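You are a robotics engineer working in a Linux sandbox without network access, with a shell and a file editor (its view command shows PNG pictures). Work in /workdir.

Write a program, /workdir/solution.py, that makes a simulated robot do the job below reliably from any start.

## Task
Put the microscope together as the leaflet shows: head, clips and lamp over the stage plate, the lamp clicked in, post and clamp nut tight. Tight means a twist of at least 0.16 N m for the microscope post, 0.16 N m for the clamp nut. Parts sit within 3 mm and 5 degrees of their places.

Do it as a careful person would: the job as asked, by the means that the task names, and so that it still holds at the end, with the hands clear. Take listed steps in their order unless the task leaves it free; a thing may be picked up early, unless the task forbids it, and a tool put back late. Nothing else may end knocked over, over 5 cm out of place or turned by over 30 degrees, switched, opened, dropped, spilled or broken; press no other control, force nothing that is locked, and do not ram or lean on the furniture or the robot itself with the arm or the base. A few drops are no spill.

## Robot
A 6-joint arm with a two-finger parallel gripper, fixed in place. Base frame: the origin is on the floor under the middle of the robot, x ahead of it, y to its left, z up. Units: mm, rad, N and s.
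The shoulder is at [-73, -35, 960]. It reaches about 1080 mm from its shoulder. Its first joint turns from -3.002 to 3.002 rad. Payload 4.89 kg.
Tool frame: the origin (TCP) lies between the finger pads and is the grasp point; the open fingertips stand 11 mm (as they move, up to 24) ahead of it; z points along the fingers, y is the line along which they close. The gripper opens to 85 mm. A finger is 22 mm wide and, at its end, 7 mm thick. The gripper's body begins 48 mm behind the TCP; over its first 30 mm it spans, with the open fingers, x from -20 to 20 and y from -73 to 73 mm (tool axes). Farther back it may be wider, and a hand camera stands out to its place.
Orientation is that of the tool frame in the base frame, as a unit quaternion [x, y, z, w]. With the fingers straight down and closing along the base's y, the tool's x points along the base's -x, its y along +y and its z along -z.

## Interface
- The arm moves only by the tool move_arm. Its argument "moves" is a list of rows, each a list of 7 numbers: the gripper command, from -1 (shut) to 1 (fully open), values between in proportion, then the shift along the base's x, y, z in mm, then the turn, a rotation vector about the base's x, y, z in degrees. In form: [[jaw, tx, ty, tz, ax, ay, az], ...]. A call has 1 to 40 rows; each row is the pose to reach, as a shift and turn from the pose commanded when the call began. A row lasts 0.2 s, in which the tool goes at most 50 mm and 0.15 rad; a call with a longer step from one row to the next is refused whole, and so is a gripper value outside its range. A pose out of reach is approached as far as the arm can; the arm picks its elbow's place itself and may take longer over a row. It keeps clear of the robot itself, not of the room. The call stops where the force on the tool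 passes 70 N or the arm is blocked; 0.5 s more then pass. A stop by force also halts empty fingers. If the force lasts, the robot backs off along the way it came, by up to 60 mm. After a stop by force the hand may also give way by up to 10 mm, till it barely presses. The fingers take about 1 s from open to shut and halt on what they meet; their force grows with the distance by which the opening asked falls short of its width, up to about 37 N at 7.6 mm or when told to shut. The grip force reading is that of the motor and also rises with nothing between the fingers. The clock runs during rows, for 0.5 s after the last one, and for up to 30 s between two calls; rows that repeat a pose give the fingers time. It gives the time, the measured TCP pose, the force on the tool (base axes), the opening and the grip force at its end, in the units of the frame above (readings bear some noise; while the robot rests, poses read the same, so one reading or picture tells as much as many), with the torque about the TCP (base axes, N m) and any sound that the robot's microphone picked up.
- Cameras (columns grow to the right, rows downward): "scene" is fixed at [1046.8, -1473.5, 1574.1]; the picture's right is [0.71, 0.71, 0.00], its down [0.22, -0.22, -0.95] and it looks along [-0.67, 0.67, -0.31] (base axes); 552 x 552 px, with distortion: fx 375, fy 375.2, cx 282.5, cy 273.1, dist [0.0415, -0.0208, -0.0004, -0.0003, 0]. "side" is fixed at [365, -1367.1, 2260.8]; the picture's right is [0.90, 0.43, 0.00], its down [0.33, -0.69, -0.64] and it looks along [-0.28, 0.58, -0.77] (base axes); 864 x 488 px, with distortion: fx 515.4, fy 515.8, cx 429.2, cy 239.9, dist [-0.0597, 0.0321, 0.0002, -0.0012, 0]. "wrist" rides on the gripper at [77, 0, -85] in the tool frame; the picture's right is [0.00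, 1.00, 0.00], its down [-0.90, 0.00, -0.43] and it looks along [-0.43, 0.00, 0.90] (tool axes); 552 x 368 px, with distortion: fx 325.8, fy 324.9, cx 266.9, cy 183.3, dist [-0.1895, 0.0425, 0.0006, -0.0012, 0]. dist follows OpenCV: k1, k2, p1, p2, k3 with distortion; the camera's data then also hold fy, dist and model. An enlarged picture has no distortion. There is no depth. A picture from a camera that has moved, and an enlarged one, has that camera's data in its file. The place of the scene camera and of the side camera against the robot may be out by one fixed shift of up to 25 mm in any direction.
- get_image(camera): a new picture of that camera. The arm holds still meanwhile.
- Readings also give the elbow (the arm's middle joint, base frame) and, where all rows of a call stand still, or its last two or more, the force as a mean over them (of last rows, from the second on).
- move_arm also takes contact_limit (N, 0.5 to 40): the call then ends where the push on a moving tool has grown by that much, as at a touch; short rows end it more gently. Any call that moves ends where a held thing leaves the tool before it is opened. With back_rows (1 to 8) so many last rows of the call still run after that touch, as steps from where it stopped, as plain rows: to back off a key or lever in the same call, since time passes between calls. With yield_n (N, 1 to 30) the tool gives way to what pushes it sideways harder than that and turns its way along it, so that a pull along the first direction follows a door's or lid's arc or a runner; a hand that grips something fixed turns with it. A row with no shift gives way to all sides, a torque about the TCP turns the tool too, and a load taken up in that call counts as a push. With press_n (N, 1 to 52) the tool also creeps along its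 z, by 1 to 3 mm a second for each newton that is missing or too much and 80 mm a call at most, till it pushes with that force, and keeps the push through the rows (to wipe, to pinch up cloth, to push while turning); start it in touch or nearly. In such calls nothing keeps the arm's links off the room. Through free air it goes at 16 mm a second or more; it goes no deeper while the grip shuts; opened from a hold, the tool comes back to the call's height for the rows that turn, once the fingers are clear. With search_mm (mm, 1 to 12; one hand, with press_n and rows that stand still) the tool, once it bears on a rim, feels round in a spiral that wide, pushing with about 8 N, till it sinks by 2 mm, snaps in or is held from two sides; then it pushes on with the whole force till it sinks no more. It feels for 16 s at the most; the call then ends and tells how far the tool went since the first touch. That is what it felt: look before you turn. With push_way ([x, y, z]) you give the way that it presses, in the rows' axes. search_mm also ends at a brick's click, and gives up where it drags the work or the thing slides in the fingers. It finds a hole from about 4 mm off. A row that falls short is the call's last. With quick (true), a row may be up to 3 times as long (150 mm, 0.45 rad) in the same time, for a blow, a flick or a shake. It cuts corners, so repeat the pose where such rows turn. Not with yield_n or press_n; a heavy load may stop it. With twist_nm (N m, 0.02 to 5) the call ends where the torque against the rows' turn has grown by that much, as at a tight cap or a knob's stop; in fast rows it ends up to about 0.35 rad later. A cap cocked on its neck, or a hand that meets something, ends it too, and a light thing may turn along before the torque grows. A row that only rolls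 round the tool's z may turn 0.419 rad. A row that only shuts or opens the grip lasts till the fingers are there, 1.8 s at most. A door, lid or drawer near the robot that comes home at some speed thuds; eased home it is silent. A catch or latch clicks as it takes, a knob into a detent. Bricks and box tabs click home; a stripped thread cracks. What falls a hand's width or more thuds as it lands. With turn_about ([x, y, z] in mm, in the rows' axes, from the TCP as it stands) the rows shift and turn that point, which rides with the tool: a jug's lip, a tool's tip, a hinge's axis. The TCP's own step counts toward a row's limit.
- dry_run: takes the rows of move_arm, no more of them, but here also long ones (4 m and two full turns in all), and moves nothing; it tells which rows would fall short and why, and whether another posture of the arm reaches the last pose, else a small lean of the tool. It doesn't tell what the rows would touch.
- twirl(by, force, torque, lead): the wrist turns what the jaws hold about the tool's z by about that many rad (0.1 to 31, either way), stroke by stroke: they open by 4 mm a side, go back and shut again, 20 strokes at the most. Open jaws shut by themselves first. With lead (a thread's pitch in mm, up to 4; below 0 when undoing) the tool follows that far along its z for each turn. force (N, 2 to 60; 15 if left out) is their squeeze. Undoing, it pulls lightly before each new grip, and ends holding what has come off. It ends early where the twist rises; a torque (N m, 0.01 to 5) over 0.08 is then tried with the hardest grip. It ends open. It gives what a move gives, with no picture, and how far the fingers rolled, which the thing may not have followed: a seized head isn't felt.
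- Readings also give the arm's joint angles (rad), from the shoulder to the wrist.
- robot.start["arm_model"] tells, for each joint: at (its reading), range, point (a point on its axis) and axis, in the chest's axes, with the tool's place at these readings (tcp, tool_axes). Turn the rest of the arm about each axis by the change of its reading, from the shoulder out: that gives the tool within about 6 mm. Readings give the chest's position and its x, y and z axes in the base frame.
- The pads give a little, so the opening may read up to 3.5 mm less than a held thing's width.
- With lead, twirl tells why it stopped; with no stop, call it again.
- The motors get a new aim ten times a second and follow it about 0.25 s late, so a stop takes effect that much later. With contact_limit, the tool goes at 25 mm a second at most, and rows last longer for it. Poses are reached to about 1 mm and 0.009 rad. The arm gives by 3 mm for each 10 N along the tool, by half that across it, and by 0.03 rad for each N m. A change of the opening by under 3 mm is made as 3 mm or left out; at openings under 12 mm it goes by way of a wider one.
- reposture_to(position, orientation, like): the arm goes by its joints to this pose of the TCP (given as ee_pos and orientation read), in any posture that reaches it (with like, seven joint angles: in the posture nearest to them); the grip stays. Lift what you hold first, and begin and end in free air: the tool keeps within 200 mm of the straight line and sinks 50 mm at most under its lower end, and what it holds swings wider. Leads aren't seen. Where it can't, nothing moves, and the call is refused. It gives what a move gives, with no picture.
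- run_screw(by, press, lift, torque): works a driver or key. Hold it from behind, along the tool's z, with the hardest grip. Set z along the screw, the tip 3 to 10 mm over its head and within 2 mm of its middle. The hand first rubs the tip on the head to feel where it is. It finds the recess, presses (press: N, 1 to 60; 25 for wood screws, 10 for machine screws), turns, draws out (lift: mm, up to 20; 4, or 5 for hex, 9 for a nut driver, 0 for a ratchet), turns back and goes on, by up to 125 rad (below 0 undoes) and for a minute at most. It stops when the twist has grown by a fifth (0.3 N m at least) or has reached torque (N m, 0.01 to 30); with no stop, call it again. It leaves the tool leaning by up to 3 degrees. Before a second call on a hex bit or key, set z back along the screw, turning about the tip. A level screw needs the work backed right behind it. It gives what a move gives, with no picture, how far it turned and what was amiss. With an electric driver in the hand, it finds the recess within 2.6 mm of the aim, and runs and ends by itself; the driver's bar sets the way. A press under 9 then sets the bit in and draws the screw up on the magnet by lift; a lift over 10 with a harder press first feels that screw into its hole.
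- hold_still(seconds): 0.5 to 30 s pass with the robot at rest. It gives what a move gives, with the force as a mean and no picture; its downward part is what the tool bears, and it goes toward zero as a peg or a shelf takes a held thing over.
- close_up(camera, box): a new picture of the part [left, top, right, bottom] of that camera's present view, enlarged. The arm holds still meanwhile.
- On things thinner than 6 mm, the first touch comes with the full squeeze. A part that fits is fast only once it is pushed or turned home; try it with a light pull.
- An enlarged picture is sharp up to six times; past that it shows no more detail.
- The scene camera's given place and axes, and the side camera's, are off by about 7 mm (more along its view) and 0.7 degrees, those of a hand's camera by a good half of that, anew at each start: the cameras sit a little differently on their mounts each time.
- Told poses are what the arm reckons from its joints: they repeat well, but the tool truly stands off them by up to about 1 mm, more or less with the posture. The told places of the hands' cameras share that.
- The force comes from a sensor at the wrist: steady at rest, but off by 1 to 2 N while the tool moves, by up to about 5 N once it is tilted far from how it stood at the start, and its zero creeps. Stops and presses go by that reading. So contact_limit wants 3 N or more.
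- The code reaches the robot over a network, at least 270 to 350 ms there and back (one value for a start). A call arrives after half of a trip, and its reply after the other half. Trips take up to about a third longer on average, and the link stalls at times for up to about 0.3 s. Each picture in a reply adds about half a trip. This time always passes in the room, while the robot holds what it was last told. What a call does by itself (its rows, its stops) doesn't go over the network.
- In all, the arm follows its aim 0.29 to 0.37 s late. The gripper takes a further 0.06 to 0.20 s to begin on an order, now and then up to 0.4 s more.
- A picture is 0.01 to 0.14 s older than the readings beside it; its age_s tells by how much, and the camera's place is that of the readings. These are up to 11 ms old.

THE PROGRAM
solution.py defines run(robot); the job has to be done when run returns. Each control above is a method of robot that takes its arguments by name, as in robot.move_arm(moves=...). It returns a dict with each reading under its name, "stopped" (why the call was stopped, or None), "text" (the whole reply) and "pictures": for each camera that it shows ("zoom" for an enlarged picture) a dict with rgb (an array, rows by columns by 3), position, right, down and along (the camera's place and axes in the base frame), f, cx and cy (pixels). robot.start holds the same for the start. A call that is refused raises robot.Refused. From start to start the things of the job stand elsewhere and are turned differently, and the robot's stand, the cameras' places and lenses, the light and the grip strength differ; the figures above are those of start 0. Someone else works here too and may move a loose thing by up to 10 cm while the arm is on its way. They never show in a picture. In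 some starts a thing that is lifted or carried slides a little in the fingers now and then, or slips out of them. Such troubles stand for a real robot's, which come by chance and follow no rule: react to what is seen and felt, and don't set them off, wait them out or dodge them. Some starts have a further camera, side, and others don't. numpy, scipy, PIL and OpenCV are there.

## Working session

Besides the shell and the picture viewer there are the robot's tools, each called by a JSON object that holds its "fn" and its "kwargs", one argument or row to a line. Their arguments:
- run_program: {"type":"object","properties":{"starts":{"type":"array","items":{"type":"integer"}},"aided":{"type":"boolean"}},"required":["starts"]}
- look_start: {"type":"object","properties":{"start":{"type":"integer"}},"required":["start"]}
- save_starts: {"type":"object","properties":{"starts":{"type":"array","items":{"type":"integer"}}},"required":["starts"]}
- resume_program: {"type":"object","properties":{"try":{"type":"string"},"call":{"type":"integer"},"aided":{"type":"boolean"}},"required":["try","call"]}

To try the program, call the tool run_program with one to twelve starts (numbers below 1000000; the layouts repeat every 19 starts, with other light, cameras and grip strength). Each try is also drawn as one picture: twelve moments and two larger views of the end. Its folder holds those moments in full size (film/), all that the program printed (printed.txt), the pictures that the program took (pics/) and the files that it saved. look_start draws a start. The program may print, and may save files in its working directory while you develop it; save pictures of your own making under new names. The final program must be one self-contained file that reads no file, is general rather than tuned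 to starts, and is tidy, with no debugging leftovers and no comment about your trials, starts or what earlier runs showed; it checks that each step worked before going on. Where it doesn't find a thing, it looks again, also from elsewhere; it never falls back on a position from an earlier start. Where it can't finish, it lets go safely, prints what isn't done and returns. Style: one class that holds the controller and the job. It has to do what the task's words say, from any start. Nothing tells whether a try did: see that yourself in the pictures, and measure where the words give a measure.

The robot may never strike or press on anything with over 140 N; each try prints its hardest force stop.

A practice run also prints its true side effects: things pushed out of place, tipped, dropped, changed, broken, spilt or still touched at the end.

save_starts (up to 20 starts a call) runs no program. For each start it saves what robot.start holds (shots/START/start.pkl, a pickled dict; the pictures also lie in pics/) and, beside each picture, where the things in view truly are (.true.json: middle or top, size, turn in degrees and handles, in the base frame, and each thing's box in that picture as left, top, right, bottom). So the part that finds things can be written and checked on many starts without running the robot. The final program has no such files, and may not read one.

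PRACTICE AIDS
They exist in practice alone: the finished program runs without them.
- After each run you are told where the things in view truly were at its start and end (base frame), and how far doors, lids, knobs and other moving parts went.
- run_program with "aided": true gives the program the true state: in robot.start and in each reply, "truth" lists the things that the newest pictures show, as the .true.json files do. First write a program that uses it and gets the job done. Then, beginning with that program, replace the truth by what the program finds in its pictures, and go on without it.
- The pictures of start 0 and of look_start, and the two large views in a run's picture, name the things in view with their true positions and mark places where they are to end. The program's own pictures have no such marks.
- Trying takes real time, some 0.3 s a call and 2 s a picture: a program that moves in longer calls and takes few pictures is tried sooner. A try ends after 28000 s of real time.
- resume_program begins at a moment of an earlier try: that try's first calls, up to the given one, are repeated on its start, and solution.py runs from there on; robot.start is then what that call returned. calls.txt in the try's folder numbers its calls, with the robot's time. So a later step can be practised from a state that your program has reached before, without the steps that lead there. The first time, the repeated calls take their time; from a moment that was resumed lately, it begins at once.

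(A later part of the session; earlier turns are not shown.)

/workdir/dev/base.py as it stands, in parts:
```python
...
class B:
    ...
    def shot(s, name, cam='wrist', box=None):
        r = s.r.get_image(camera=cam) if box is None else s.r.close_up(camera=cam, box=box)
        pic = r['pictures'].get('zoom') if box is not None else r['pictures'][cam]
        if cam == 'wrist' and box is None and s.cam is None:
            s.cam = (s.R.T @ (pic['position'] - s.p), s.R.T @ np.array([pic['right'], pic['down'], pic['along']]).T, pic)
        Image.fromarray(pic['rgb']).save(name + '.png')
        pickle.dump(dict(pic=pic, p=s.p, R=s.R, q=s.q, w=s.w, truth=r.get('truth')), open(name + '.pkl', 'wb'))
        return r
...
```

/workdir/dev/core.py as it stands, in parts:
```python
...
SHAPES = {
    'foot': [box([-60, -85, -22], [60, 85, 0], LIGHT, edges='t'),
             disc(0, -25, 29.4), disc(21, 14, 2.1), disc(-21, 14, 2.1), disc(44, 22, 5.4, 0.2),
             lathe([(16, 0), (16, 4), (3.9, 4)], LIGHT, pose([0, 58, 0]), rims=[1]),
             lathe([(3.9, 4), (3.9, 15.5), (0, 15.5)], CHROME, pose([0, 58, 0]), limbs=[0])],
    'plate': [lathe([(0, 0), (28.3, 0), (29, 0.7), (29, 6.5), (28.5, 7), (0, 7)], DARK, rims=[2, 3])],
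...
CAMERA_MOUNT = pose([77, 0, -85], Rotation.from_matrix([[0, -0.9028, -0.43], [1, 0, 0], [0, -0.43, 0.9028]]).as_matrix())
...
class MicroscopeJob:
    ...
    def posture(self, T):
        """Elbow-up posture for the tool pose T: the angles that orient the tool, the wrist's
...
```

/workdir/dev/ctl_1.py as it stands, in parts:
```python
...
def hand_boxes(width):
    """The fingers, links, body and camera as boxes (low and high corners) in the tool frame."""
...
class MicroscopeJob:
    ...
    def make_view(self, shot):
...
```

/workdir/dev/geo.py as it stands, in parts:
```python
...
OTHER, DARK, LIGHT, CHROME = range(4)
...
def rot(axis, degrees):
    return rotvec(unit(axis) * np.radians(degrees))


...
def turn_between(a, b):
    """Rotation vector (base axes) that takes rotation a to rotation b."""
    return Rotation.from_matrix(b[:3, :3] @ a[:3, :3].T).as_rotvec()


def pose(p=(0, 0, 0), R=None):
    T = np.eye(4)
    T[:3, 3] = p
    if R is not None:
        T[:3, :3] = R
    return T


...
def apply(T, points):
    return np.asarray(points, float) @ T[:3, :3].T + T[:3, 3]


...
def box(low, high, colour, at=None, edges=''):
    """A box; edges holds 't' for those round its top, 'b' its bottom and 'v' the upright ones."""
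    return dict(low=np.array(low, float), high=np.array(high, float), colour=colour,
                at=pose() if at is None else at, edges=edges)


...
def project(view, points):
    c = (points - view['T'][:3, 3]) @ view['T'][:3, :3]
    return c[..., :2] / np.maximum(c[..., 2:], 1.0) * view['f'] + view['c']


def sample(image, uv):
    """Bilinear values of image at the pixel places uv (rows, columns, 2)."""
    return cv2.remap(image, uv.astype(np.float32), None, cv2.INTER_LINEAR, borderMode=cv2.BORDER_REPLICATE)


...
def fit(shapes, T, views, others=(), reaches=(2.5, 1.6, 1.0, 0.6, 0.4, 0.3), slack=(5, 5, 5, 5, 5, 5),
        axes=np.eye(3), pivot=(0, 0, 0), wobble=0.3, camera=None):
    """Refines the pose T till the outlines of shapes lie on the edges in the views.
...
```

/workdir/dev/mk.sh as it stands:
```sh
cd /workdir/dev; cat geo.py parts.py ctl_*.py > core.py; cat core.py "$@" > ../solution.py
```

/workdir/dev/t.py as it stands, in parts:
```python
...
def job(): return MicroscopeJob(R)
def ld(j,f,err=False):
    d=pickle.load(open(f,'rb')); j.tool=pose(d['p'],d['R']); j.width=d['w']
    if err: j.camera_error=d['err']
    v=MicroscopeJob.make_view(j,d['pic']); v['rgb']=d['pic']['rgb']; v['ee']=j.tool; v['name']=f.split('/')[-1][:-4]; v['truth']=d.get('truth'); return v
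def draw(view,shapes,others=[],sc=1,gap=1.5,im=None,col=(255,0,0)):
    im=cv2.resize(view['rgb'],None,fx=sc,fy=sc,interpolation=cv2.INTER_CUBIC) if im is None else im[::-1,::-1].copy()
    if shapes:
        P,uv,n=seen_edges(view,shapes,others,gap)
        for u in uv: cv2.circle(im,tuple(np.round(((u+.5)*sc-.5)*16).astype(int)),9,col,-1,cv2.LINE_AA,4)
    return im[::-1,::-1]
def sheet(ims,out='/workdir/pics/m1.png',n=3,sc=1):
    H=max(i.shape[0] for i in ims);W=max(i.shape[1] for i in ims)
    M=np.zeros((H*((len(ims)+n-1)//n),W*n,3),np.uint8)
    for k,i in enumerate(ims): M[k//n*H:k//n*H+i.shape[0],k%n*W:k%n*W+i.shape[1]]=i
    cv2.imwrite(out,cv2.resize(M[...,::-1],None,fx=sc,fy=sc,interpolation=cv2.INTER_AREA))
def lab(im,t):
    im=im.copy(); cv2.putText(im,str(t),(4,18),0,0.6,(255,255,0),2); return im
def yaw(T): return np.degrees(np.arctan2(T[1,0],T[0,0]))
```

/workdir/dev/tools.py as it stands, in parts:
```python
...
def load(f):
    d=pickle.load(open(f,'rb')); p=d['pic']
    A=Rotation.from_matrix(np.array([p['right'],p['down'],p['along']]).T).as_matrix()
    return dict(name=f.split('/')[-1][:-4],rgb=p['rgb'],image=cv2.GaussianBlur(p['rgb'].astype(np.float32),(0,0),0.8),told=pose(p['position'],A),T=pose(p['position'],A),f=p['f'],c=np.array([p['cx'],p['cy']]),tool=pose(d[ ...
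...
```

```bash
cd /workdir/dev; cat ctl_1.py ctl_2.py dbg.py e2.py t.py
```

```text
CAMERA_MOUNT = pose([77, 0, -85], Rotation.from_matrix([[0, -0.9028, -0.43], [1, 0, 0], [0, -0.43, 0.9028]]).as_matrix())
DOWN = np.diag([-1.0, 1.0, -1.0])
BENCH_GUESS = 740.0


def tip(width):
    """How far the fingertips stand ahead of the TCP at this opening."""
    return 24.3 - 57.15 * (1 - np.sqrt(1 - ((width / 2 - 5.87) / 57.15) ** 2))


def hand_boxes(width):
    """The fingers, links, body and camera as boxes (low and high corners) in the tool frame."""
    h, t = width / 2, tip(width)
    side = np.array([[[-11, h, t - 14], [11, h + 8, t]], [[-11, h, t - 38], [11, h + 13, t - 14]],
                     [[-19, h, t - 60], [19, h + 32, t - 38]], [[-20, 0, -90], [20, max(h + 32, 68), -50]]])
    other = np.stack([side[:, 0], side[:, 1]], axis=1)
    other[:, :, 1] = -side[:, ::-1, 1]
    return np.vstack([side, other, [[[-52, -42, -150], [40, 42, -70]], [[40, -17, -125], [104, 17, -78]],
                                    [[-45, -45, -300], [45, 45, -150]]]])


class MicroscopeJob:
    """Controls the arm and assembles the microscope."""

    def __init__(self, robot):
        self.robot = robot
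        model = robot.start['arm_model']
        points = np.array(model['point']) + robot.start['chest position']
        side = unit(model['axis'][1])
        flat = points - np.outer(points @ side, side)
        self.shoulder = points[0]
        self.side_offset = (points[6] - points[0]) @ side
        self.upper_arm = np.linalg.norm(flat[3] - flat[1])
        self.forearm = np.linalg.norm(flat[4] - flat[3])
        tcp, axes = np.array(model['tcp']) + robot.start['chest position'], np.array(model['tool_axes'])
        self.hand_length = (tcp - points[5]) @ axes[2]
        self.wrist_length = (points[4] - points[6]) @ unit(model['axis'][5])
        self.roll_limit = model['range'][6][1]
        self.lens = robot.start['pictures']['wrist']
        self.camera_error = pose()
        self.jaw = 1.0
        self.take(robot.start)

    # ---------------------------------------------------------------- arm

    def take(self, reply):
        self.reply = reply
        self.tool = pose(reply['ee_pos'], Rotation.from_quat(reply['orientation']).as_matrix())
        self.force = np.array(reply['contact_force'], float)
        self.width = float(reply['gripper_width'])
        return reply

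    def posture(self, T):
        """Elbow-up posture for the tool pose T: the angles that orient the tool, the wrist's
        joints and the reach to spare in mm (negative where T can't be taken)."""
        z = T[:3, 2]
        wrist = T[:3, 3] - self.hand_length * z
        r = wrist - self.shoulder
        pan = np.arctan2(r[1], r[0]) - np.arcsin(min(1.0, self.side_offset / np.hypot(r[0], r[1])))
        out, side = np.array([np.cos(pan), np.sin(pan), 0]), np.array([-np.sin(pan), np.cos(pan), 0])
        axis = unit(np.cross(side, z))
        inner = wrist + self.wrist_length * axis
        span = np.hypot((inner - self.shoulder) @ out, inner[2] - self.shoulder[2])
        roll = np.arctan2(-axis @ T[:3, 1], axis @ T[:3, 0])
        angles = np.array([pan, np.arctan2(axis[2], -axis @ out), np.arccos(side @ z), roll])
        spare = min(self.upper_arm + self.forearm - 8 - span, span - 240, 300 * (self.roll_limit - 0.12 - abs(roll)))
        return angles, np.array([wrist, inner, inner - self.side_offset * side]), spare

    @staticmethod
    def orientation(angles):
        pan, pitch, yaw, roll = angles
        out, side = np.array([np.cos(pan), np.sin(pan), 0]), np.array([-np.sin(pan), np.cos(pan), 0])
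        axis = -out * np.cos(pitch) + Z * np.sin(pitch)
        z = side * np.cos(yaw) + np.cross(axis, side) * np.sin(yaw)
        x = axis * np.cos(roll) + np.cross(z, axis) * np.sin(roll)
        return np.c_[x, np.cross(z, x), z]

    def between(self, a, b, step=40.0, turn=0.13):
        """Poses from a (left out) to b on a straight line, turning the way the wrist's range allows."""
        qa, qb = self.posture(a)[0], self.posture(b)[0]
        n = int(max(1, np.ceil(np.linalg.norm(b[:3, 3] - a[:3, 3]) / step),
                    np.ceil(np.linalg.norm(turn_between(a, b)) / turn), np.ceil(abs(qb[3] - qa[3]) / turn)))
        while True:
            way = [pose(a[:3, 3] + (b[:3, 3] - a[:3, 3]) * k / n, self.orientation(qa + (qb - qa) * k / n))
                   for k in range(1, n + 1)]
            if max(np.linalg.norm(turn_between(p, q)) for p, q in zip([a] + way, way)) <= 1.1 * turn:
                return way
            n += 1 + n // 8

    def follow(self, way, settle=2, **options):
        """Runs through these tool poses; False if a call was stopped."""
        way = list(way) + [way[-1]] * settle
        origin = self.tool
        for first in range(0, len(way), 40):
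            part = way[first:first + 40]
            rows = [[self.jaw, *(T[:3, 3] - origin[:3, 3]), *np.degrees(turn_between(origin, T))] for T in part]
            self.take(self.robot.move_arm(moves=[[float(v) for v in row] for row in rows], **options))
            origin = part[-1]
            if self.reply['stopped'] or np.linalg.norm(self.tool[:3, 3] - origin[:3, 3]) > 15:
                return False
        return True

    def move(self, T, step=40.0, turn=0.13, **options):
        return self.follow(self.between(self.tool, T, step, turn), **options)

    def set_jaws(self, width):
        self.jaw = float(np.clip(width / 42.5 - 1, -1, 1))
        self.take(self.robot.move_arm(moves=[[self.jaw, 0, 0, 0, 0, 0, 0]] * 2))

    # ---------------------------------------------------------------- pictures

    def picture(self, centre, radius):
        """An enlarged, undistorted wrist picture of the ball round centre."""
        lens = self.lens
        height, width = lens['rgb'].shape[:2]
        c = apply(inv(self.tool @ CAMERA_MOUNT @ self.camera_error), centre)
        xy = c[:2] / c[2]
        r2 = xy @ xy
        u, v = xy * (1 + lens['dist'][0] * r2 + lens['dist'][1] * r2 * r2) * lens['f'] + [lens['cx'], lens['cy']]
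        half = float(np.clip(lens['f'] * radius / c[2], height / 12, height / 2))
        wide = min(half * width / height, width / 2)
        u, v = np.clip(u, wide, width - wide), np.clip(v, half, height - half)
        shot = self.robot.close_up(camera='wrist', box=[int(u - wide), int(v - half), int(u + wide), int(v + half)])
        return self.make_view(shot['pictures']['zoom'])

    def make_view(self, shot):
        axes = Rotation.from_matrix(np.array([shot['right'], shot['down'], shot['along']]).T).as_matrix()
        told = pose(shot['position'], axes)
        image = cv2.GaussianBlur(np.asarray(shot['rgb'], np.float32), (0, 0), 0.9)
        tool = told @ inv(CAMERA_MOUNT)
        return dict(image=image, told=told, T=told @ self.camera_error, f=shot['f'], tool=tool,
                    c=np.array([shot['cx'], shot['cy']]),
                    hand=[box(low, high, DARK, tool) for low, high in hand_boxes(self.width)[:8]])

    def viewpoint(self, centre, distance, heading, slant):
        """Tool pose whose camera sees centre above the fingers, looking slant degrees off the vertical."""
        R = rot(Z, heading) @ rot(Y, 15 - slant) @ DOWN
        eye = centre - distance * (R @ rot(Y, -15) @ Z)
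        return pose(eye - R @ CAMERA_MOUNT[:3, 3], R)

    # ---------------------------------------------------------------- finding the work

    def foot_in(self, view):
        """The foot's pose if this view shows it: a pale oblong of its size that bears its holes."""
        image = view['image']
        bright = image.sum(axis=2)
        pale = (image[..., 0] > 0.96 * image[..., 1]) & (bright > 0.55 * np.percentile(bright, 98))
        low, cell = view['T'][:2, 3] - 700, 2.0
        plan = from_above(view, pale.astype(np.uint8), BENCH_GUESS + 22, low, low + 1400, cell)
        plan = cv2.morphologyEx(plan, cv2.MORPH_OPEN, np.ones((5, 5), np.uint8))
        best = (None, 0.55)
        for contour in cv2.findContours(plan, cv2.RETR_EXTERNAL, cv2.CHAIN_APPROX_SIMPLE)[0]:
            centre, size, angle = cv2.minAreaRect(contour)
            short, long = sorted(np.array(size) * cell)
            if not (100 < short < 155 and 140 < long < 210):
                continue
            middle = np.r_[low + np.array(centre) * cell, BENCH_GUESS + 22]
            for flip, scale in itertools.product((0, 180), (1.0, 172 / long)):
                eye = view['T'][:3, 3]
                T = pose(eye + (middle - eye) * scale, rot(Z, angle + flip + 90 * (size[0] > size[1])))
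                T, support = fit(SHAPES['foot'], T, [view], reaches=(12, 8, 5, 3, 2, 1), slack=(20, 20, 20, 1, 1, 10))[:2]
                support *= fit(SHAPES['foot'][1:], T, [view], reaches=(1,), slack=[0.1] * 6)[1]
                if support > best[1]:
                    best = (T, support)
        return best[0]

    def search_foot(self):
        """Sweeps the surroundings with the wrist camera, starting where the arm stands."""
        r = self.tool[:3, 3] - self.shoulder
        first = np.degrees(np.arctan2(r[1], r[0]))
        for radius, turn in itertools.product((500, 620), (0, -30, -60, 30, 60, -90, 90)):
            R = rot(Z, first + turn)
            T = pose(self.shoulder + R @ [radius, 0, 160], R @ rot(Y, -12) @ DOWN)
            if abs(first + turn) < 140 and self.move(T):
                foot = self.foot_in(self.picture(apply(T, [0, 0, 300]), 1000))
                if foot is not None:
                    return foot
        return None


import pickle
from PIL import Image
np.set_printoptions(suppress=True, precision=2, linewidth=220)
_STD = ('time_s','ee_pos','orientation','contact_force','wrist_torque','gripper_width','grasp_force','joint angles','elbow','chest position','chest axes',"joints allow a turn about the tool's z of")
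class Dbg(MicroscopeJob):
    nview = 0; tag = ''
    def make_view(s, shot):
        v = super().make_view(shot); s.nview += 1
        pickle.dump(dict(pic=shot, p=s.tool[:3,3], R=s.tool[:3,:3], q=None, w=s.width, truth=s.reply.get('truth'), err=s.camera_error), open(f'v{s.nview:03d}{s.tag}.pkl','wb'))
        return v
    def say(s, t=''):
        l = s.reply
        print(t, 't', l['time_s'], 'p', s.tool[:3,3], 'F', s.force, 'T', l['wrist_torque'], 'w', s.width, 'g', l['grasp_force'], 'stop', l['stopped'], [x for x in l['text'].split('\n') if x.split(':')[0] not in _STD])
def run(robot):
    j = Dbg(robot)
    j.tag='_wide'; F = j.search_foot(); print(F[:3,3], j.nview)
    j.tag='_fing'; j.picture(apply(j.tool,[0,0,5]), 38)
    for tag, c, rad, L in [('_L', [-245, -10, 0], 150, [(420, -40, 25), (420, 40, 25), (420, 0, 8)]), ('_R', [235, 0, 0], 150, [(420, -40, 25), (420, 40, 25), (420, 0, 8)]),
                           ('_F', [0, 0, 0], 85, [(330, 0, 15), (260, -90, 25), (260, -60, 50), (280, 0, 50), (260, 60, 50), (260, 90, 25), (230, 130, 15), (230, 0, 10), (230, -130, 15)])]:
        c = apply(F, c); j.tag = tag
        az = np.degrees(np.arctan2(c[1], c[0]-60))
        for d, h, sl in L:
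            for extra, k in itertools.product((0, 8, 16, 24), (1, .7, .4)):
                T = j.viewpoint(c, d, az + h*k, sl + extra)
                if j.posture(T)[2] > 0: break
            else: print('none', tag, h); continue
            if tag == '_F' and j.tool[2,3] < 930: j.move(pose([0,0,25]) @ j.tool, settle=0)
            if not j.move(T, settle=3): j.say('fail')
            j.picture(c, rad)
from core import *
import pickle, glob, time
np.set_printoptions(suppress=True,precision=2,linewidth=200)
class R: start=pickle.load(open('/workdir/shots/0/start.pkl','rb'))
def job(): return MicroscopeJob(R)
def ld(j,f,err=False):
    d=pickle.load(open(f,'rb')); j.tool=pose(d['p'],d['R']); j.width=d['w']
    if err: j.camera_error=d['err']
    v=MicroscopeJob.make_view(j,d['pic']); v['rgb']=d['pic']['rgb']; v['ee']=j.tool; v['name']=f.split('/')[-1][:-4]; v['truth']=d.get('truth'); return v
def draw(view,shapes,others=[],sc=1,gap=1.5,im=None,col=(255,0,0)):
    im=cv2.resize(view['rgb'],None,fx=sc,fy=sc,interpolation=cv2.INTER_CUBIC) if im is None else im[::-1,::-1].copy()
    if shapes:
        P,uv,n=seen_edges(view,shapes,others,gap)
        for u in uv: cv2.circle(im,tuple(np.round(((u+.5)*sc-.5)*16).astype(int)),9,col,-1,cv2.LINE_AA,4)
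    return im[::-1,::-1]
def sheet(ims,out='/workdir/pics/m1.png',n=3,sc=1):
    H=max(i.shape[0] for i in ims);W=max(i.shape[1] for i in ims)
    M=np.zeros((H*((len(ims)+n-1)//n),W*n,3),np.uint8)
    for k,i in enumerate(ims): M[k//n*H:k//n*H+i.shape[0],k%n*W:k%n*W+i.shape[1]]=i
    cv2.imwrite(out,cv2.resize(M[...,::-1],None,fx=sc,fy=sc,interpolation=cv2.INTER_AREA))
def lab(im,t):
    im=im.copy(); cv2.putText(im,str(t),(4,18),0,0.6,(255,255,0),2); return im
def yaw(T): return np.degrees(np.arctan2(T[1,0],T[0,0]))
```

```bash
cd /workdir; python3 -c "
import json,glob
f=glob.glob('shots/2/pics/*.true.json'); print(f)
d=json.load(open([x for x in f if 'scene' in x][0]))
print(type(d))
for x in (d if isinstance(d,list) else d.get('things',d)): print(x)
"; ls runs/008_start1 runs/008_start1/* | head -60; cat dev/mont.py
```

```text
['shots/2/pics/000_wrist.true.json', 'shots/2/pics/000_side.true.json', 'shots/2/pics/000_scene.true.json']
<class 'dict'>
{'name': 'round stage plate', 'centre': [265.0, 682.0, 754.0], 'size': [58.0, 58.0, 7.0], 'yaw': -45.0, 'tilt': 0, 'foot_top_z': [751.0, 758.0], 'box': [426, 262, 435, 267]}
{'name': 'stage clip', 'centre': [182.0, 632.0, 758.0], 'size': [12.0, 50.0, 23.0], 'yaw': -45.0, 'tilt': 0, 'foot_top_z': [747.0, 770.0]}
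{'name': 'stage clip', 'centre': [215.0, 600.0, 758.0], 'size': [12.0, 50.0, 23.0], 'yaw': -45.0, 'tilt': 0, 'foot_top_z': [747.0, 770.0]}
{'name': 'stop ring', 'centre': [166.0, 696.0, 750.0], 'size': [36.0, 36.0, 12.0], 'yaw': -45.0, 'tilt': 0, 'foot_top_z': [744.0, 756.0]}
{'name': 'focus arm', 'centre': [120.0, 771.0, 764.0], 'size': [59.0, 130.0, 40.0], 'yaw': -45.0, 'tilt': 0, 'foot_top_z': [744.0, 784.0], 'box': [401, 252, 419, 259]}
{'name': 'microscope head', 'centre': [570.0, 419.0, 797.0], 'size': [88.0, 52.0, 106.0], 'yaw': -170.0, 'tilt': 0, 'foot_top_z': [744.0, 850.0], 'box': [474, 271, 494, 290]}
{'name': 'eyepiece', 'centre': [418.0, 393.0, 766.0], 'size': [29.0, 29.0, 44.0], 'yaw': -44.0, 'tilt': 0, 'foot_top_z': [744.0, 788.0], 'box': [448, 276, 455, 285]}
{'name': 'eyepiece', 'centre': [539.0, 313.0, 766.0], 'size': [29.0, 29.0, 44.0], 'yaw': 71.0, 'tilt': 0, 'foot_top_z': [744.0, 788.0], 'box': [471, 285, 479, 295]}
{'name': 'spot lamp', 'centre': [501.0, 462.0, 783.0], 'size': [32.0, 34.0, 71.0], 'yaw': -44.0, 'tilt': 0, 'foot_top_z': [747.0, 819.0], 'box': [466, 272, 473, 283]}
{'name': 'microscope post', 'centre': [216.0, 746.0, 811.0], 'size': [26.0, 26.0, 134.0], 'yaw': -45.0, 'tilt': 0, 'foot_top_z': [744.0, 877.0], 'box': [421, 244, 428, 261]}
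{'name': 'clamp nut', 'centre': [126.0, 656.0, 753.0], 'size': [30.0, 30.0, 18.0], 'yaw': -45.0, 'tilt': 0, 'foot_top_z': [744.0, 762.0]}
{'name': 'blue parts tray', 'centre': [517.0, 374.0, 748.0], 'size': [280.0, 210.0, 17.0], 'yaw': -44.0, 'tilt': 0, 'foot_top_z': [740.0, 757.0], 'box': [437, 278, 507, 303]}
{'name': 'microscope foot', 'centre': [357.0, 555.0, 759.0], 'size': [121.0, 171.0, 39.0], 'yaw': -45.0, 'tilt': 0, 'foot_top_z': [740.0, 779.0], 'box': [424, 267, 461, 279]}
runs/008_start1/calls.txt
runs/008_start1/film.png
runs/008_start1/printed.txt
runs/008_start1/solution.py
runs/008_start1/v001_wide.pkl
runs/008_start1/v002_fing.pkl
runs/008_start1/v003_L.pkl
runs/008_start1/v004_L.pkl
runs/008_start1/v005_L.pkl
runs/008_start1/v006_R.pkl
runs/008_start1/v007_R.pkl
runs/008_start1/v008_R.pkl
runs/008_start1/v009_F.pkl
runs/008_start1/v010_F.pkl
runs/008_start1/v011_F.pkl
runs/008_start1/v012_F.pkl
runs/008_start1/v013_F.pkl
runs/008_start1/v014_F.pkl
runs/008_start1/v015_F.pkl
runs/008_start1/v016_F.pkl
runs/008_start1/v017_F.pkl

runs/008_start1:
calls.txt
film
film.png
pics
printed.txt
solution.py
v001_wide.pkl
v002_fing.pkl
v003_L.pkl
v004_L.pkl
v005_L.pkl
v006_R.pkl
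v007_R.pkl
v008_R.pkl
v009_F.pkl
v010_F.pkl
v011_F.pkl
v012_F.pkl
v013_F.pkl
v014_F.pkl
v015_F.pkl
v016_F.pkl
v017_F.pkl

runs/008_start1/film:
00_0s.png
01_5s.png
02_13s.png
03_26s.png
04_33s.png
05_38s.png
06_44s.png
07_49s.png
08_55s.png
09_69s.png
10_76s.png
11_77s.png
import sys
from PIL import Image, ImageDraw
def mont(files,out,n=3,rot=0,w=None):
    ims=[Image.open(f).convert('RGB').rotate(rot,expand=True) for f in files]
    if w: ims=[i.resize((w,int(i.size[1]*w/i.size[0])),Image.LANCZOS) for i in ims]
    W=max(i.size[0] for i in ims);H=max(i.size[1] for i in ims)
    M=Image.new('RGB',(W*n,H*((len(ims)+n-1)//n)))
    for k,im in enumerate(ims):
        ImageDraw.Draw(im).text((3,3),files[k].split('/')[-1],fill=(255,0,0))
        M.paste(im,((k%n)*W,(k//n)*H))
    M.save(out)
if __name__=='__main__':
    mont(sys.argv[5:],sys.argv[1],int(sys.argv[2]),int(sys.argv[3]),int(sys.argv[4]))
```

```bash
cd /workdir/dev; cat > a1.py <<'E'
from t import *
j=job()
fs=sorted(glob.glob('../runs/008_start1/v*.pkl'))
vs=[ld(j,f) for f in fs]
sheet([lab(draw(v,None),v['name']) for v in vs if v['name'][-1] in 'LR'],n=3)
E
python3 a1.py
```

```text
(no output)
```

View /workdir/pics/m1.png

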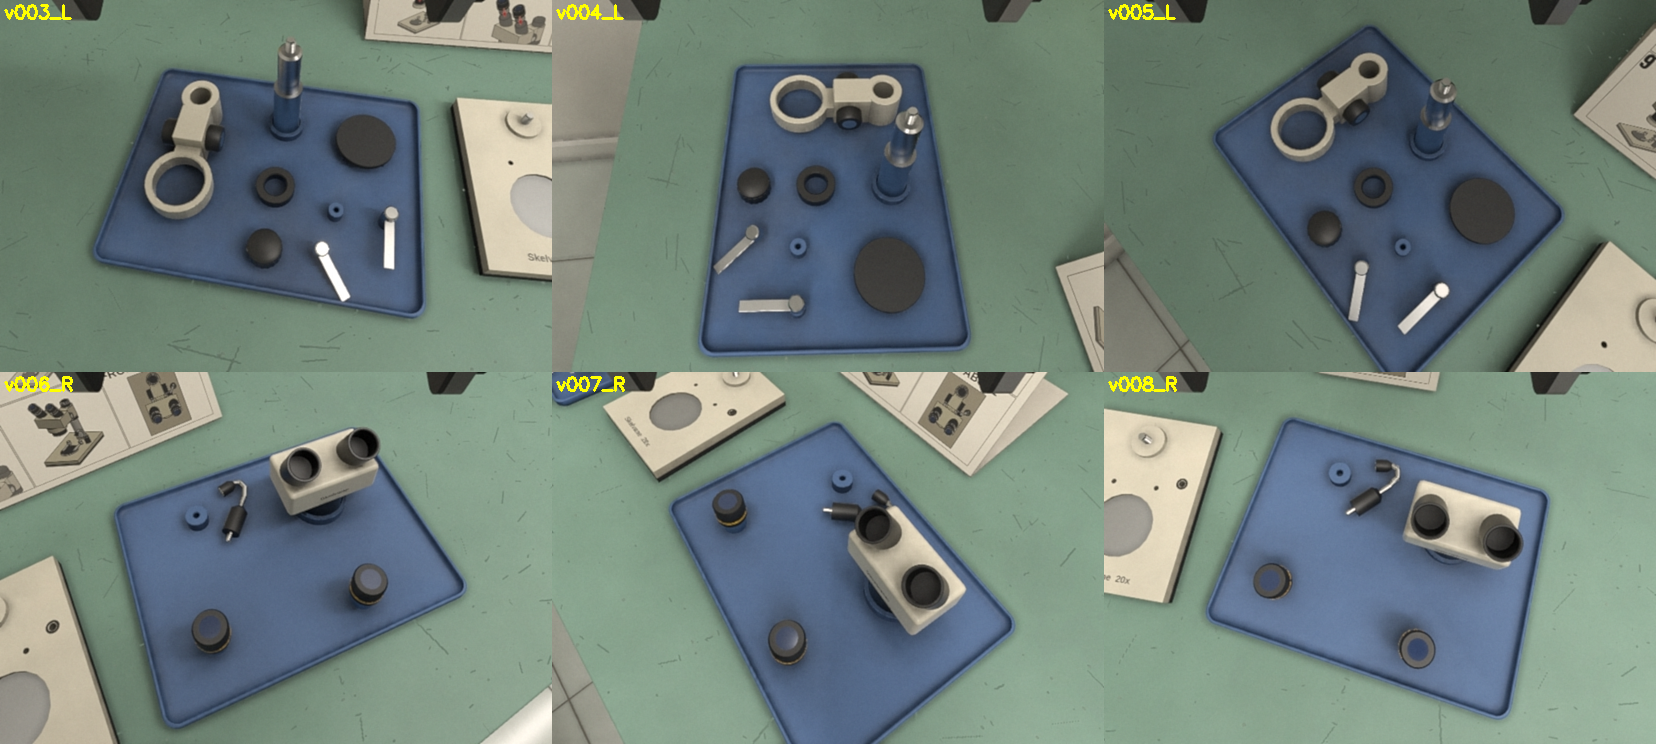

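```bash
cd /workdir/dev; cat > a2.py <<'E'
from t import *
import json
j=job()
def truth(n):
    out=[]
    for f in glob.glob(f'../shots/{n}/pics/*.true.json'):
        d=json.load(open(f))
        for x in (d if isinstance(d,list) else d.get('things',d)):
            if not any(o['name']==x['name'] and o['centre']==x['centre'] for o in out): out.append(x)
    return out
if __name__=='__main__':
  for n in (0,1,3,5,6,7,9,11,15,16):
    fs=sorted(glob.glob(f'../runs/008_start{n}/v*_F.pkl'))
    ft=[x for x in truth(n) if 'foot' in x['name']][0]
    for mode in ('cam','ee'):
        vs=[ld(j,f) for f in fs]
        if mode=='ee':
            for v in vs: v['told']=v['ee']@CAMERA_MOUNT; v['T']=v['told']
        T=pose([*ft['centre'][:2],762],rot(Z,ft['yaw']))
        t0=time.time()
        T,s,cam,sh=fit(SHAPES['foot'],T,vs,reaches=(12,8,5,3,2,1.2,.8,.5,.3,.3),slack=(20,20,20,.01,.01,5),camera=pose())
        print(n,mode,len(vs),'err',T[:3,3]-[*ft['centre'][:2],762],'yaw %.2f'%yaw(T),'sup %.2f'%s,'cam',cam[:3,3],np.degrees(turn_between(pose(),cam)),'shift rms',sh.std(0),'%.1fs'%(time.time()-t0))
E
python3 a2.py
```

```text
Traceback (most recent call last):
  File "/workdir/dev/a2.py", line 14, in <module>
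    ft=[x for x in truth(n) if 'foot' in x['name']][0]
       ~~~~~~~~~~~~~~~~~~~~~~~~~~~~~~~~~~~~~~~~~~~~^^^
IndexError: list index out of range
```

```bash
cd /workdir/dev; ls ../shots; python3 -c "
import json,glob
for f in glob.glob('../shots/0/pics/*.true.json'):
    d=json.load(open(f)); print(f,d.keys()); 
    for k in d: print(k, [x['name'] for x in d[k]] if isinstance(d[k],list) else d[k])
"; cat base.py | head -40
```

```text
0
1
10
1001
11
12
13
14
15
16
17
18
19
2
20
3
30
38
4
5
5003
6
7
777777
8
9
../shots/0/pics/000_wrist.true.json dict_keys(['time_s', 'things'])
time_s 0.0
things ['round stage plate', 'stage clip', 'stop ring', 'focus arm', 'microscope head', 'eyepiece', 'eyepiece', 'spot lamp', 'microscope post', 'clamp nut']
../shots/0/pics/000_side.true.json dict_keys(['time_s', 'things'])
time_s 0.0
things ['round stage plate', 'stage clip', 'stop ring', 'focus arm', 'microscope head', 'eyepiece', 'eyepiece', 'spot lamp', 'microscope post', 'clamp nut']
../shots/0/pics/000_scene.true.json dict_keys(['time_s', 'things'])
time_s 0.0
things ['round stage plate', 'stage clip', 'stop ring', 'focus arm', 'microscope head', 'eyepiece', 'eyepiece', 'spot lamp', 'microscope post', 'clamp nut']
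import numpy as np, cv2, pickle
from scipy.spatial.transform import Rotation as Rot
from PIL import Image

def rz(deg): return Rot.from_euler('z', deg, degrees=True).as_matrix()
def rot(axis, deg): return Rot.from_rotvec(np.radians(deg) * np.array(axis, float) / np.linalg.norm(axis)).as_matrix()
DOWN = np.diag([-1.0, 1.0, -1.0])
def tip(w): return 24.3 - 57.15 * (1 - np.sqrt(1 - ((w / 2 - 5.87) / 57.15) ** 2))

class Kin:
    def __init__(s, start):
        m = start['arm_model']; k = [0, 1, 3, 4, 5, 6]; s.k = k
        o = np.array(start['chest position'])
        s.at = np.array(m['at'])[k]; s.rng = np.array(m['range'])[k]
        s.pt = np.array(m['point'])[k] + o; s.ax = np.array(m['axis'])[k]; s.ax /= np.linalg.norm(s.ax, axis=1)[:, None]
        s.tcp = np.array(m['tcp']) + o; s.R0 = np.array(m['tool_axes']).T
    def fk(s, q):
        R = np.eye(3); t = np.zeros(3); P = []; A = []
        for i in range(6):
            P.append(R @ s.pt[i] + t); A.append(R @ s.ax[i])
            Ri = cv2.Rodrigues(s.ax[i] * (q[i] - s.at[i]))[0]
            t = R @ (s.pt[i] - Ri @ s.pt[i]) + t; R = R @ Ri
        return R @ s.tcp + t, R @ s.R0, np.array(P), np.array(A)
    def ik(s, p, R, q):
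        q = np.array(q, float)
        for _ in range(40):
            x, Rx, P, A = s.fk(q)
            e = np.r_[(p - x) / 300, cv2.Rodrigues(R @ Rx.T)[0].ravel()]
            if np.abs(e).max() < 3e-4: return q
            J = np.vstack([np.cross(A, x - P).T / 300, A.T])
            d = np.linalg.solve(J.T @ J + 1e-4 * np.eye(6), J.T @ e)
            q = q + d * min(1, 0.4 / np.abs(d).max())
        return None

class B:
    def __init__(s, robot):
        s.r = robot; s.jaw = 1.0; s.kin = Kin(robot.start); s.take(robot.start); s.cam = None
    def take(s, r):
        s.last = r
        s.p = np.array(r['ee_pos'], float); s.R = Rot.from_quat(r['orientation']).as_matrix()
```

```bash
cd /workdir/dev; cat >> t.py <<'E'
FOOT={0:(286,696),1:(251,661),11:(251,661),2:(357,555),3:(357,555),4:(357,626),7:(357,626),5:(322,661),10:(322,661),14:(322,661),6:(545,290),8:(322,590),9:(322,732),12:(251,590),15:(251,590),13:(286,555),16:(595,340)}
def true_foot(n): n%=19; return pose([*FOOT[n],762],rot(Z,-90 if n in (6,16) else -45))
import json
def truth(n):
    out=[]
    for f in glob.glob(f'/workdir/shots/{n%19}/pics/*.true.json'):
        for x in json.load(open(f))['things']:
            if not any(o['name']==x['name'] and o['centre']==x['centre'] for o in out): out.append(x)
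    return out
E
cat > a2.py <<'E'
from t import *
j=job()
for n in (0,1,3,5,6,7,9,11,15,16):
    fs=sorted(glob.glob(f'../runs/008_start{n}/v*_F.pkl'))
    for mode in ('cam','ee'):
        vs=[ld(j,f) for f in fs]
        if mode=='ee':
            for v in vs: v['told']=v['ee']@CAMERA_MOUNT; v['T']=v['told']
        T0=true_foot(n)
        t0=time.time()
        T,s,cam,sh=fit(SHAPES['foot'],T0,vs,reaches=(12,8,5,3,2,1.2,.8,.5,.3,.3),slack=(20,20,20,.01,.01,5),camera=pose())
        print(n,mode,len(vs),'err',T[:3,3]-T0[:3,3],'yaw %.2f'%yaw(T),'sup %.2f'%s,'cam',cam[:3,3],np.degrees(turn_between(pose(),cam)),'shift rms',sh.std(0),'%.1fs'%(time.time()-t0))
E
python3 a2.py
```

```text
0 cam 9 err [-0.32  0.25  0.97] yaw -45.06 sup 0.97 cam [-0.43 -0.65 -4.93] [-0.19 -0.33 -0.22] shift rms [0.1  0.09 0.2 ] 0.3s
0 ee 9 err [0.88 0.17 0.44] yaw -44.83 sup 0.97 cam [-0.97 -0.36 -4.63] [-0.17 -0.2  -0.34] shift rms [0.11 0.12 0.09] 0.3s
1 cam 9 err [0.19 0.55 0.32] yaw -45.01 sup 0.98 cam [-2.03  3.12  0.28] [-0.09 -0.39 -0.21] shift rms [0.14 0.11 0.14] 0.3s
1 ee 9 err [ 0.34  0.09 -0.57] yaw -45.15 sup 0.98 cam [-1.56  2.9   0.93] [-0.11 -0.45 -0.21] shift rms [0.14 0.22 0.18] 0.3s
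3 cam 9 err [ 0.55 -0.11  0.86] yaw -44.94 sup 0.98 cam [-1.75  1.2  -0.32] [-0.53 -0.3   0.15] shift rms [0.09 0.11 0.09] 0.3s
3 ee 9 err [-0.05  0.02 -0.01] yaw -45.04 sup 0.99 cam [-1.37  1.26  0.25] [-0.51 -0.4   0.23] shift rms [0.2  0.14 0.11] 0.3s
5 cam 9 err [-0.9  -0.65  0.21] yaw -45.00 sup 0.98 cam [-0.59 -0.17  1.57] [ 0.15 -0.13 -0.35] shift rms [0.12 0.15 0.14] 0.3s
5 ee 9 err [-0.48  0.61 -0.29] yaw -44.90 sup 0.98 cam [-1.02  0.13  1.86] [ 0.21 -0.06 -0.36] shift rms [0.1  0.1  0.18] 0.4s
6 cam 8 err [ 0.34 -1.46  0.61] yaw -90.02 sup 0.98 cam [ 1.39  0.7  -4.32] [-0.19 -0.17 -0.41] shift rms [0.08 0.16 0.28] 0.3s
6 ee 8 err [ 0.52 -0.58 -0.13] yaw -90.16 sup 0.98 cam [ 1.69  0.67 -3.79] [-0.22 -0.21 -0.4 ] shift rms [0.17 0.1  0.15] 0.3s
7 cam 9 err [-1.4   0.14  0.01] yaw -45.01 sup 0.98 cam [ 2.8   2.16 -4.28] [-0.49  0.06  0.14] shift rms [0.17 0.16 0.29] 0.4s
7 ee 9 err [-0.43  0.24 -0.87] yaw -44.87 sup 0.98 cam [ 2.58  2.27 -3.46] [-0.41  0.09  0.06] shift rms [0.2  0.1  0.42] 0.4s
9 cam 9 err [ 0.12  0.3  -0.07] yaw -44.95 sup 0.98 cam [-4.33 -0.61 -2.55] [ 0.2  -0.04 -0.11] shift rms [0.12 0.08 0.09] 0.4s
9 ee 9 err [-0.64 -0.2  -0.8 ] yaw -45.03 sup 0.98 cam [-4.01 -0.86 -2.05] [ 0.16 -0.09 -0.09] shift rms [0.17 0.19 0.17] 0.4s
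11 cam 9 err [-0.34  1.01  0.71] yaw -45.14 sup 0.98 cam [-2.66 -0.12 -2.94] [ 0.35  0.28 -0.02] shift rms [0.11 0.13 0.15] 0.4s
11 ee 9 err [ 0.24  0.39 -0.11] yaw -45.01 sup 0.98 cam [-3.   -0.35 -2.51] [ 0.32  0.31 -0.07] shift rms [0.12 0.24 0.12] 0.4s
15 cam 9 err [-0.35  0.06  0.25] yaw -45.08 sup 0.99 cam [ 3.42 -0.87  1.08] [ 0.08 -0.17 -0.02] shift rms [0.12 0.08 0.09] 0.4s
15 ee 9 err [ 0.35  0.43 -0.04] yaw -45.16 sup 0.99 cam [ 3.76 -0.47  1.25] [ 0.11 -0.25  0.02] shift rms [0.1  0.16 0.29] 0.4s
16 cam 9 err [ 0.58 -0.73  0.38] yaw -90.00 sup 0.98 cam [0.57 1.07 6.41] [0.05 0.36 0.65] shift rms [0.09 0.1  0.06] 0.4s
16 ee 9 err [ 0.34 -0.41 -0.12] yaw -90.10 sup 0.98 cam [0.92 1.23 6.89] [0.1  0.25 0.72] shift rms [0.12 0.1  0.17] 0.4s
```

```bash
cd /workdir/dev; cat > a3.py <<'E'
from t import *
j=job()
for n in (0,7):
    fs=sorted(glob.glob(f'../runs/008_start{n}/v*.pkl'))
    for f in fs:
        v=ld(j,f); E=v['ee']; C=v['tool']
        print(v['name'],E[:3,3],np.degrees(j.posture(E)[0]).round(0),'dp base',C[:3,3]-E[:3,3],'tool',(C[:3,3]-E[:3,3])@E[:3,:3],'dR base',np.degrees(turn_between(E,C)), 'tool',np.degrees(turn_between(E,C))@E[:3,:3])
E
python3 a3.py
```

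```text
v001_wide [-170.7  447.2 1118.2] [100. -11.  87. -13.] dp base [-1.    0.49  0.18] tool [-0.87  0.72 -0.  ] dR base [ 0.    0.03 -0.05] tool [-0.01 -0.01  0.06]
v002_wide [  83.6  499.4 1120.1] [ 70. -12.  86. -17.] dp base [-0.9   0.33  0.37] tool [-0.36  0.91 -0.3 ] dR base [-0.05  0.04 -0.03] tool [-0.03  0.05  0.04]
v003_fing [  83.6  499.4 1120.1] [ 70. -12.  86. -17.] dp base [-0.9   0.32  0.36] tool [-0.35  0.91 -0.29] dR base [-0.05  0.04 -0.03] tool [-0.03  0.06  0.04]
v004_L [  42.1  799.1 1068.7] [83. -8. 96. 36.] dp base [-0.83  0.46  0.52] tool [ 0.13  0.92 -0.55] dR base [ 0.05  0.04 -0.02] tool [-0.06 -0.01  0.03]
v005_L [ 154.5  793.3 1069. ] [ 71.  -5.  82. -56.] dp base [-1.12  0.56  0.4 ] tool [-1.17  0.56 -0.2 ] dR base [ 0.03 -0.   -0.04] tool [ 0.03 -0.02  0.03]
v006_L [ 100.   825.  1078.4] [ 78.  -1.  90. -10.] dp base [-0.98  0.53  0.49] tool [-0.49  1.01 -0.48] dR base [-0.04 -0.03 -0.04] tool [0.03 0.04 0.04]
v007_R [ 362.6  508.6 1069.7] [49. -8. 96. 34.] dp base [-0.79  0.39  0.23] tool [ 0.62  0.56 -0.34] dR base [-0.03  0.06 -0.09] tool [0.03 0.07 0.08]
v008_R [ 453.3  443.5 1069.2] [ 32.  -4.  81. -62.] dp base [-1.11  0.36  0.46] tool [-0.5   1.09 -0.37] dR base [-0.02  0.02 -0.01] tool [-0.01  0.02  0.02]
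v009_R [ 451.7  534.7 1081. ] [ 43.   7.  92. -11.] dp base [-0.98 -0.05  0.34] tool [ 0.65  0.76 -0.26] dR base [ 0.01  0.02 -0.11] tool [-0.03  0.    0.11]
v010_F [278.6 688.4 992.2] [ 62.   0.  90. -11.] dp base [-0.92  0.36  0.55] tool [-0.06  0.99 -0.55] dR base [-0.02  0.08 -0.11] tool [-0.07  0.05  0.11]
v011_F [263.2 701.9 924.4] [ 67.  -1. 100.  84.] dp base [-0.88  0.07  0.4 ] tool [ 0.77 -0.2  -0.55] dR base [-0.04  0.06 -0.07] tool [0.06 0.05 0.06]
v012_F [196.2 676.9 900.4] [ 78. -16. 122.  62.] dp base [-0.71  0.32  0.32] tool [ 0.33  0.46 -0.63] dR base [-0.09 -0.01 -0.01] tool [ 0.08  0.   -0.04]
v013_F [250.4 598.5 913.5] [ 57. -34.  81. -13.] dp base [-1.    0.44  0.5 ] tool [-0.38  1.09 -0.35] dR base [-0.05  0.01 -0.08] tool [0.05 0.05 0.07]
v014_F [340.1 631.1 900.4] [ 43.   0.  55. -90.] dp base [-1.07  0.37  0.67] tool [-1.2   0.54  0.03] dR base [ 0.03  0.07 -0.04] tool [-0.   -0.06  0.05]
v015_F [299.7 690.2 924.1] [  57.    3.   80. -106.] dp base [-1.53  0.37  0.85] tool [-1.7   0.11 -0.56] dR base [-0.06  0.09 -0.03] tool [-0.07 -0.07  0.05]
v016_F [265.6 689.  896.1] [  63.   -0.   90. -140.] dp base [-1.26  0.33  0.43] tool [-1.04 -0.78 -0.44] dR base [-0.07  0.04 -0.09] tool [-0.05 -0.06  0.09]
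v017_F [290.5 724.2 893.7] [ 62.   5.  91. -10.] dp base [-0.95  0.23 -0.12] tool [0.06 0.98 0.12] dR base [ 0.08  0.04 -0.08] tool [-0.07 -0.06  0.07]
v018_F [291.  682.  896.1] [ 61.   0.  90. 118.] dp base [-0.99 -0.15  0.29] tool [ 0.41 -0.92 -0.29] dR base [-0.    0.05 -0.08] tool [0.04 0.03 0.08]
v001_wide [  99.5  498.9 1120.3] [ 68. -11.  87. -17.] dp base [-0.49  0.4   0.07] tool [-0.37  0.52  0.01] dR base [-0.1   0.1  -0.09] tool [-0.07  0.11  0.11]
v002_fing [  99.5  498.9 1120.3] [ 68. -11.  87. -17.] dp base [-0.47  0.41  0.18] tool [-0.4  0.5 -0.1] dR base [-0.1  0.1 -0.1] tool [-0.07  0.11  0.12]
v003_L [ 113.1  730.8 1064.3] [77. -8. 95. 35.] dp base [-0.55  0.36  0.2 ] tool [ 0.14  0.63 -0.22] dR base [-0.11 -0.   -0.07] tool [0.09 0.07 0.05]
v004_L [ 223.5  714.9 1064.8] [ 64.  -6.  82. -57.] dp base [-0.69  0.18  0.01] tool [-0.51  0.5   0.08] dR base [-0.1   0.1  -0.01] tool [-0.13  0.03  0.03]
v005_L [ 172.4  752.5 1073.7] [ 71.  -1.  90. -10.] dp base [-0.68  0.13  0.3 ] tool [-0.04  0.69 -0.3 ] dR base [-0.13  0.08 -0.02] tool [-0.06  0.14  0.02]
v006_R [ 438.3  450.  1066.3] [39. -8. 95. 34.] dp base [-0.54  0.22  0.01] tool [ 0.51  0.26 -0.09] dR base [-0.11 -0.02 -0.07] tool [ 0.12 -0.02  0.05]
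v007_R [ 517.   371.2 1065.9] [ 22.  -5.  81. -62.] dp base [-0.52  0.15  0.12] tool [-0.12  0.54 -0.1 ] dR base [-0.14  0.01  0.  ] tool [ 0.01  0.14 -0.  ]
v008_R [ 530.4  462.3 1077.8] [ 33.   7.  91. -11.] dp base [-0.45  0.01  0.01] tool [0.31 0.33 0.02] dR base [-0.06  0.01 -0.06] tool [0.03 0.05 0.06]
v009_F [354.6 615.3 988.6] [ 53.   0.  90. -11.] dp base [-0.57  0.19  0.05] tool [ 0.08  0.6  -0.06] dR base [-0.04  0.01 -0.07] tool [0.01 0.04 0.07]
v010_F [341.8 632.1 920.3] [ 58.  -1. 100.  84.] dp base [-0.79  0.14  0.24] tool [ 0.72 -0.22 -0.38] dR base [-0.13  0.01 -0.05] tool [ 0.13 -0.05  0.03]
v011_F [271.2 615.8 896.9] [ 70. -16. 122.  62.] dp base [-0.32  0.16  0.53] tool [-0.06  0.18 -0.61] dR base [-0.17  0.04 -0.04] tool [ 0.16  0.06 -0.06]
v012_F [314.8 530.7 910.5] [ 47. -34.  81. -14.] dp base [-0.29  0.5  -0.02] tool [-0.25  0.48  0.2 ] dR base [-0.13  0.1  -0.03] tool [-0.01  0.16  0.05]
v013_F [408.2 551.1 897.3] [ 33.   1.  55. -92.] dp base [-1.22  0.61  0.37] tool [-1.19  0.66  0.37] dR base [-0.06  0.06 -0.08] tool [-0.02  0.01  0.11]
v014_F [375.9 614.3 920.7] [  48.    3.   80. -106.] dp base [-1.04  0.47  0.09] tool [-1.14  0.03  0.11] dR base [-0.09  0.06 -0.07] tool [-0.09 -0.01  0.09]
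v015_F [342.1 619.5 892.6] [  54.    0.   90. -140.] dp base [-1.25  0.06  0.08] tool [-1.19 -0.36 -0.08] dR base [-0.    0.01 -0.05] tool [ 0.   -0.02  0.05]
v016_F [371.2 649.2 890.1] [ 54.   5.  91. -11.] dp base [-0.82 -0.04  0.1 ] tool [ 0.4   0.73 -0.06] dR base [-0.12  0.09 -0.09] tool [-0.03  0.15  0.09]
v017_F [366.3 606.8 892. ] [ 52.  -0.  90. 117.] dp base [-0.75  0.06  0.37] tool [ 0.37 -0.65 -0.37] dR base [-0.16  0.05 -0.08] tool [ 0.11 -0.13  0.08]
```

```bash
cd /workdir/dev; python3 - <<'E'
s=open('ctl_1.py').read()
old=s[s.index("    def make_view"):s.index("    def viewpoint")]
new='''    def make_view(self, shot):
        told = self.tool @ CAMERA_MOUNT
        image = cv2.GaussianBlur(np.asarray(shot['rgb'], np.float32), (0, 0), 0.9)
        return dict(image=image, told=told, T=told @ self.camera_error, f=shot['f'],
                    c=np.array([shot['cx'], shot['cy']]),
                    hand=[box(low, high, DARK, self.tool) for low, high in hand_boxes(self.width)[:8]])

'''
open('ctl_1.py','w').write(s.replace(old,new))
E
sh mk.sh; cat >> t.py <<'E'
def cal(j,n,run='008'):
    j.camera_error=pose()
    vs=[ld(j,f) for f in sorted(glob.glob(f'/workdir/runs/{run}_start{n}/v*_F.pkl'))]
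    T,s,cam,sh=fit(SHAPES['foot'],true_foot(n),vs,reaches=(12,8,5,3,2,1.2,.8,.5,.3,.3),slack=(20,20,20,.01,.01,5),camera=pose())
    j.camera_error=cam; j.foot=T
    return T
def views(j,n,tag,run='008'): return [ld(j,f) for f in sorted(glob.glob(f'/workdir/runs/{run}_start{n}/v*_{tag}.pkl'))]
E
cat > a4.py <<'E'
from t import *
j=job()
def col(v,P):
    return np.median(sample(v['image'],project(v,np.array(P,float))[None])[0],axis=0)
ims=[]
for n in (0,1,3,5,6,7,9,11,15,16):
    F=cal(j,n)
    P=apply(F,[[45,-40,0],[-45,-40,0],[-40,40,0],[0,25,0],[35,50,0]])
    fc=np.array([col(v,P) for v in views(j,n,'F')])
    print(n,'foot',fc.min(0),fc.max(0))
    tr={x['name']:x for x in truth(n)}
    L=views(j,n,'L')
    pl=np.array(tr['round stage plate']['centre'])+[0,0,4]
    print('   plate',[col(v,[pl]) for v in L],'median',[np.median(v['image'].reshape(-1,3),axis=0) for v in L][:1], 'tray',col(L[2],[apply(F,[-245,-40,-18])]))
    ims+= [lab(draw(L[2],None),n), draw(views(j,n,'R')[0],None)]
sheet(ims,n=4,sc=0.85)
E
python3 a4.py
```

```text
0 foot [163.08 154.58 137.8 ] [226.18 214.31 189.84]
   plate [array([61.59, 60.49, 58.5 ], dtype=float32), array([56.29, 54.13, 52.88], dtype=float32), array([61.26, 59.74, 58.25], dtype=float32)] median [array([102.42, 122.32, 110.78], dtype=float32)] tray [49.28 56.4  70.04]
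1 foot [181.07 171.04 150.35] [217.7  207.   179.73]
   plate [array([62.89, 61.85, 59.21], dtype=float32), array([61.24, 60.14, 57.85], dtype=float32), array([58.44, 56.89, 54.75], dtype=float32)] median [array([104.86, 125.73, 112.08], dtype=float32)] tray [43.43 47.28 54.97]
3 foot [164.94 158.89 143.58] [209.5  203.46 184.67]
   plate [array([53.18, 54.38, 52.49], dtype=float32), array([54.24, 54.15, 54.4 ], dtype=float32), array([64.96, 64.72, 64.77], dtype=float32)] median [array([ 88.35, 109.05, 100.51], dtype=float32)] tray [54.72 63.2  78.33]
5 foot [176.76 171.86 157.04] [218.48 212.88 194.21]
   plate [array([58.54, 59.27, 60.51], dtype=float32), array([57.39, 58.11, 58.42], dtype=float32), array([62.07, 62.51, 62.55], dtype=float32)] median [array([ 98.08, 120.93, 112.29], dtype=float32)] tray [41.23 46.59 55.9 ]
6 foot [179.27 172.76 152.71] [212.94 204.89 182.36]
   plate [array([64.11, 63.22, 61.44], dtype=float32), array([62.44, 62.82, 61.73], dtype=float32), array([60.46, 59.41, 58.62], dtype=float32)] median [array([103.12, 125.72, 113.86], dtype=float32)] tray [25.   28.95 34.3 ]
7 foot [156.5  152.82 137.55] [221.24 216.35 193.92]
   plate [array([60.69, 61.36, 60.18], dtype=float32), array([51.32, 51.86, 51.54], dtype=float32), array([66.38, 66.33, 65.86], dtype=float32)] median [array([ 97.37, 120.23, 112.  ], dtype=float32)] tray [61.92 76.36 98.12]
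9 foot [152.94 146.28 127.26] [207.03 200.1  174.13]
   plate [array([50.69, 50.08, 48.47], dtype=float32), array([48.49, 47.28, 44.36], dtype=float32), array([49.22, 48.2 , 46.18], dtype=float32)] median [array([ 82.73, 101.12,  91.01], dtype=float32)] tray [47.73 58.26 73.9 ]
11 foot [154.86 150.34 137.61] [193.17 188.86 173.21]
   plate [array([56.22, 57.75, 58.45], dtype=float32), array([50.46, 51.18, 51.93], dtype=float32), array([60.09, 60.84, 62.47], dtype=float32)] median [array([ 94.45, 116.77, 110.27], dtype=float32)] tray [ 69.56  87.06 115.72]
15 foot [180.93 177.53 161.87] [217.4  213.54 194.84]
   plate [array([59.01, 60.51, 60.48], dtype=float32), array([61.5 , 62.47, 62.21], dtype=float32), array([70.37, 71.44, 71.45], dtype=float32)] median [array([ 97.04, 120.64, 112.38], dtype=float32)] tray [ 63.6   77.97 101.1 ]
16 foot [167.84 162.93 146.83] [212.7  206.06 185.46]
   plate [array([56.38, 57.03, 55.73], dtype=float32), array([52.37, 52.44, 52.46], dtype=float32), array([61.66, 61.51, 60.9 ], dtype=float32)] median [array([ 95.83, 117.33, 107.95], dtype=float32)] tray [41.   44.85 49.39]
```

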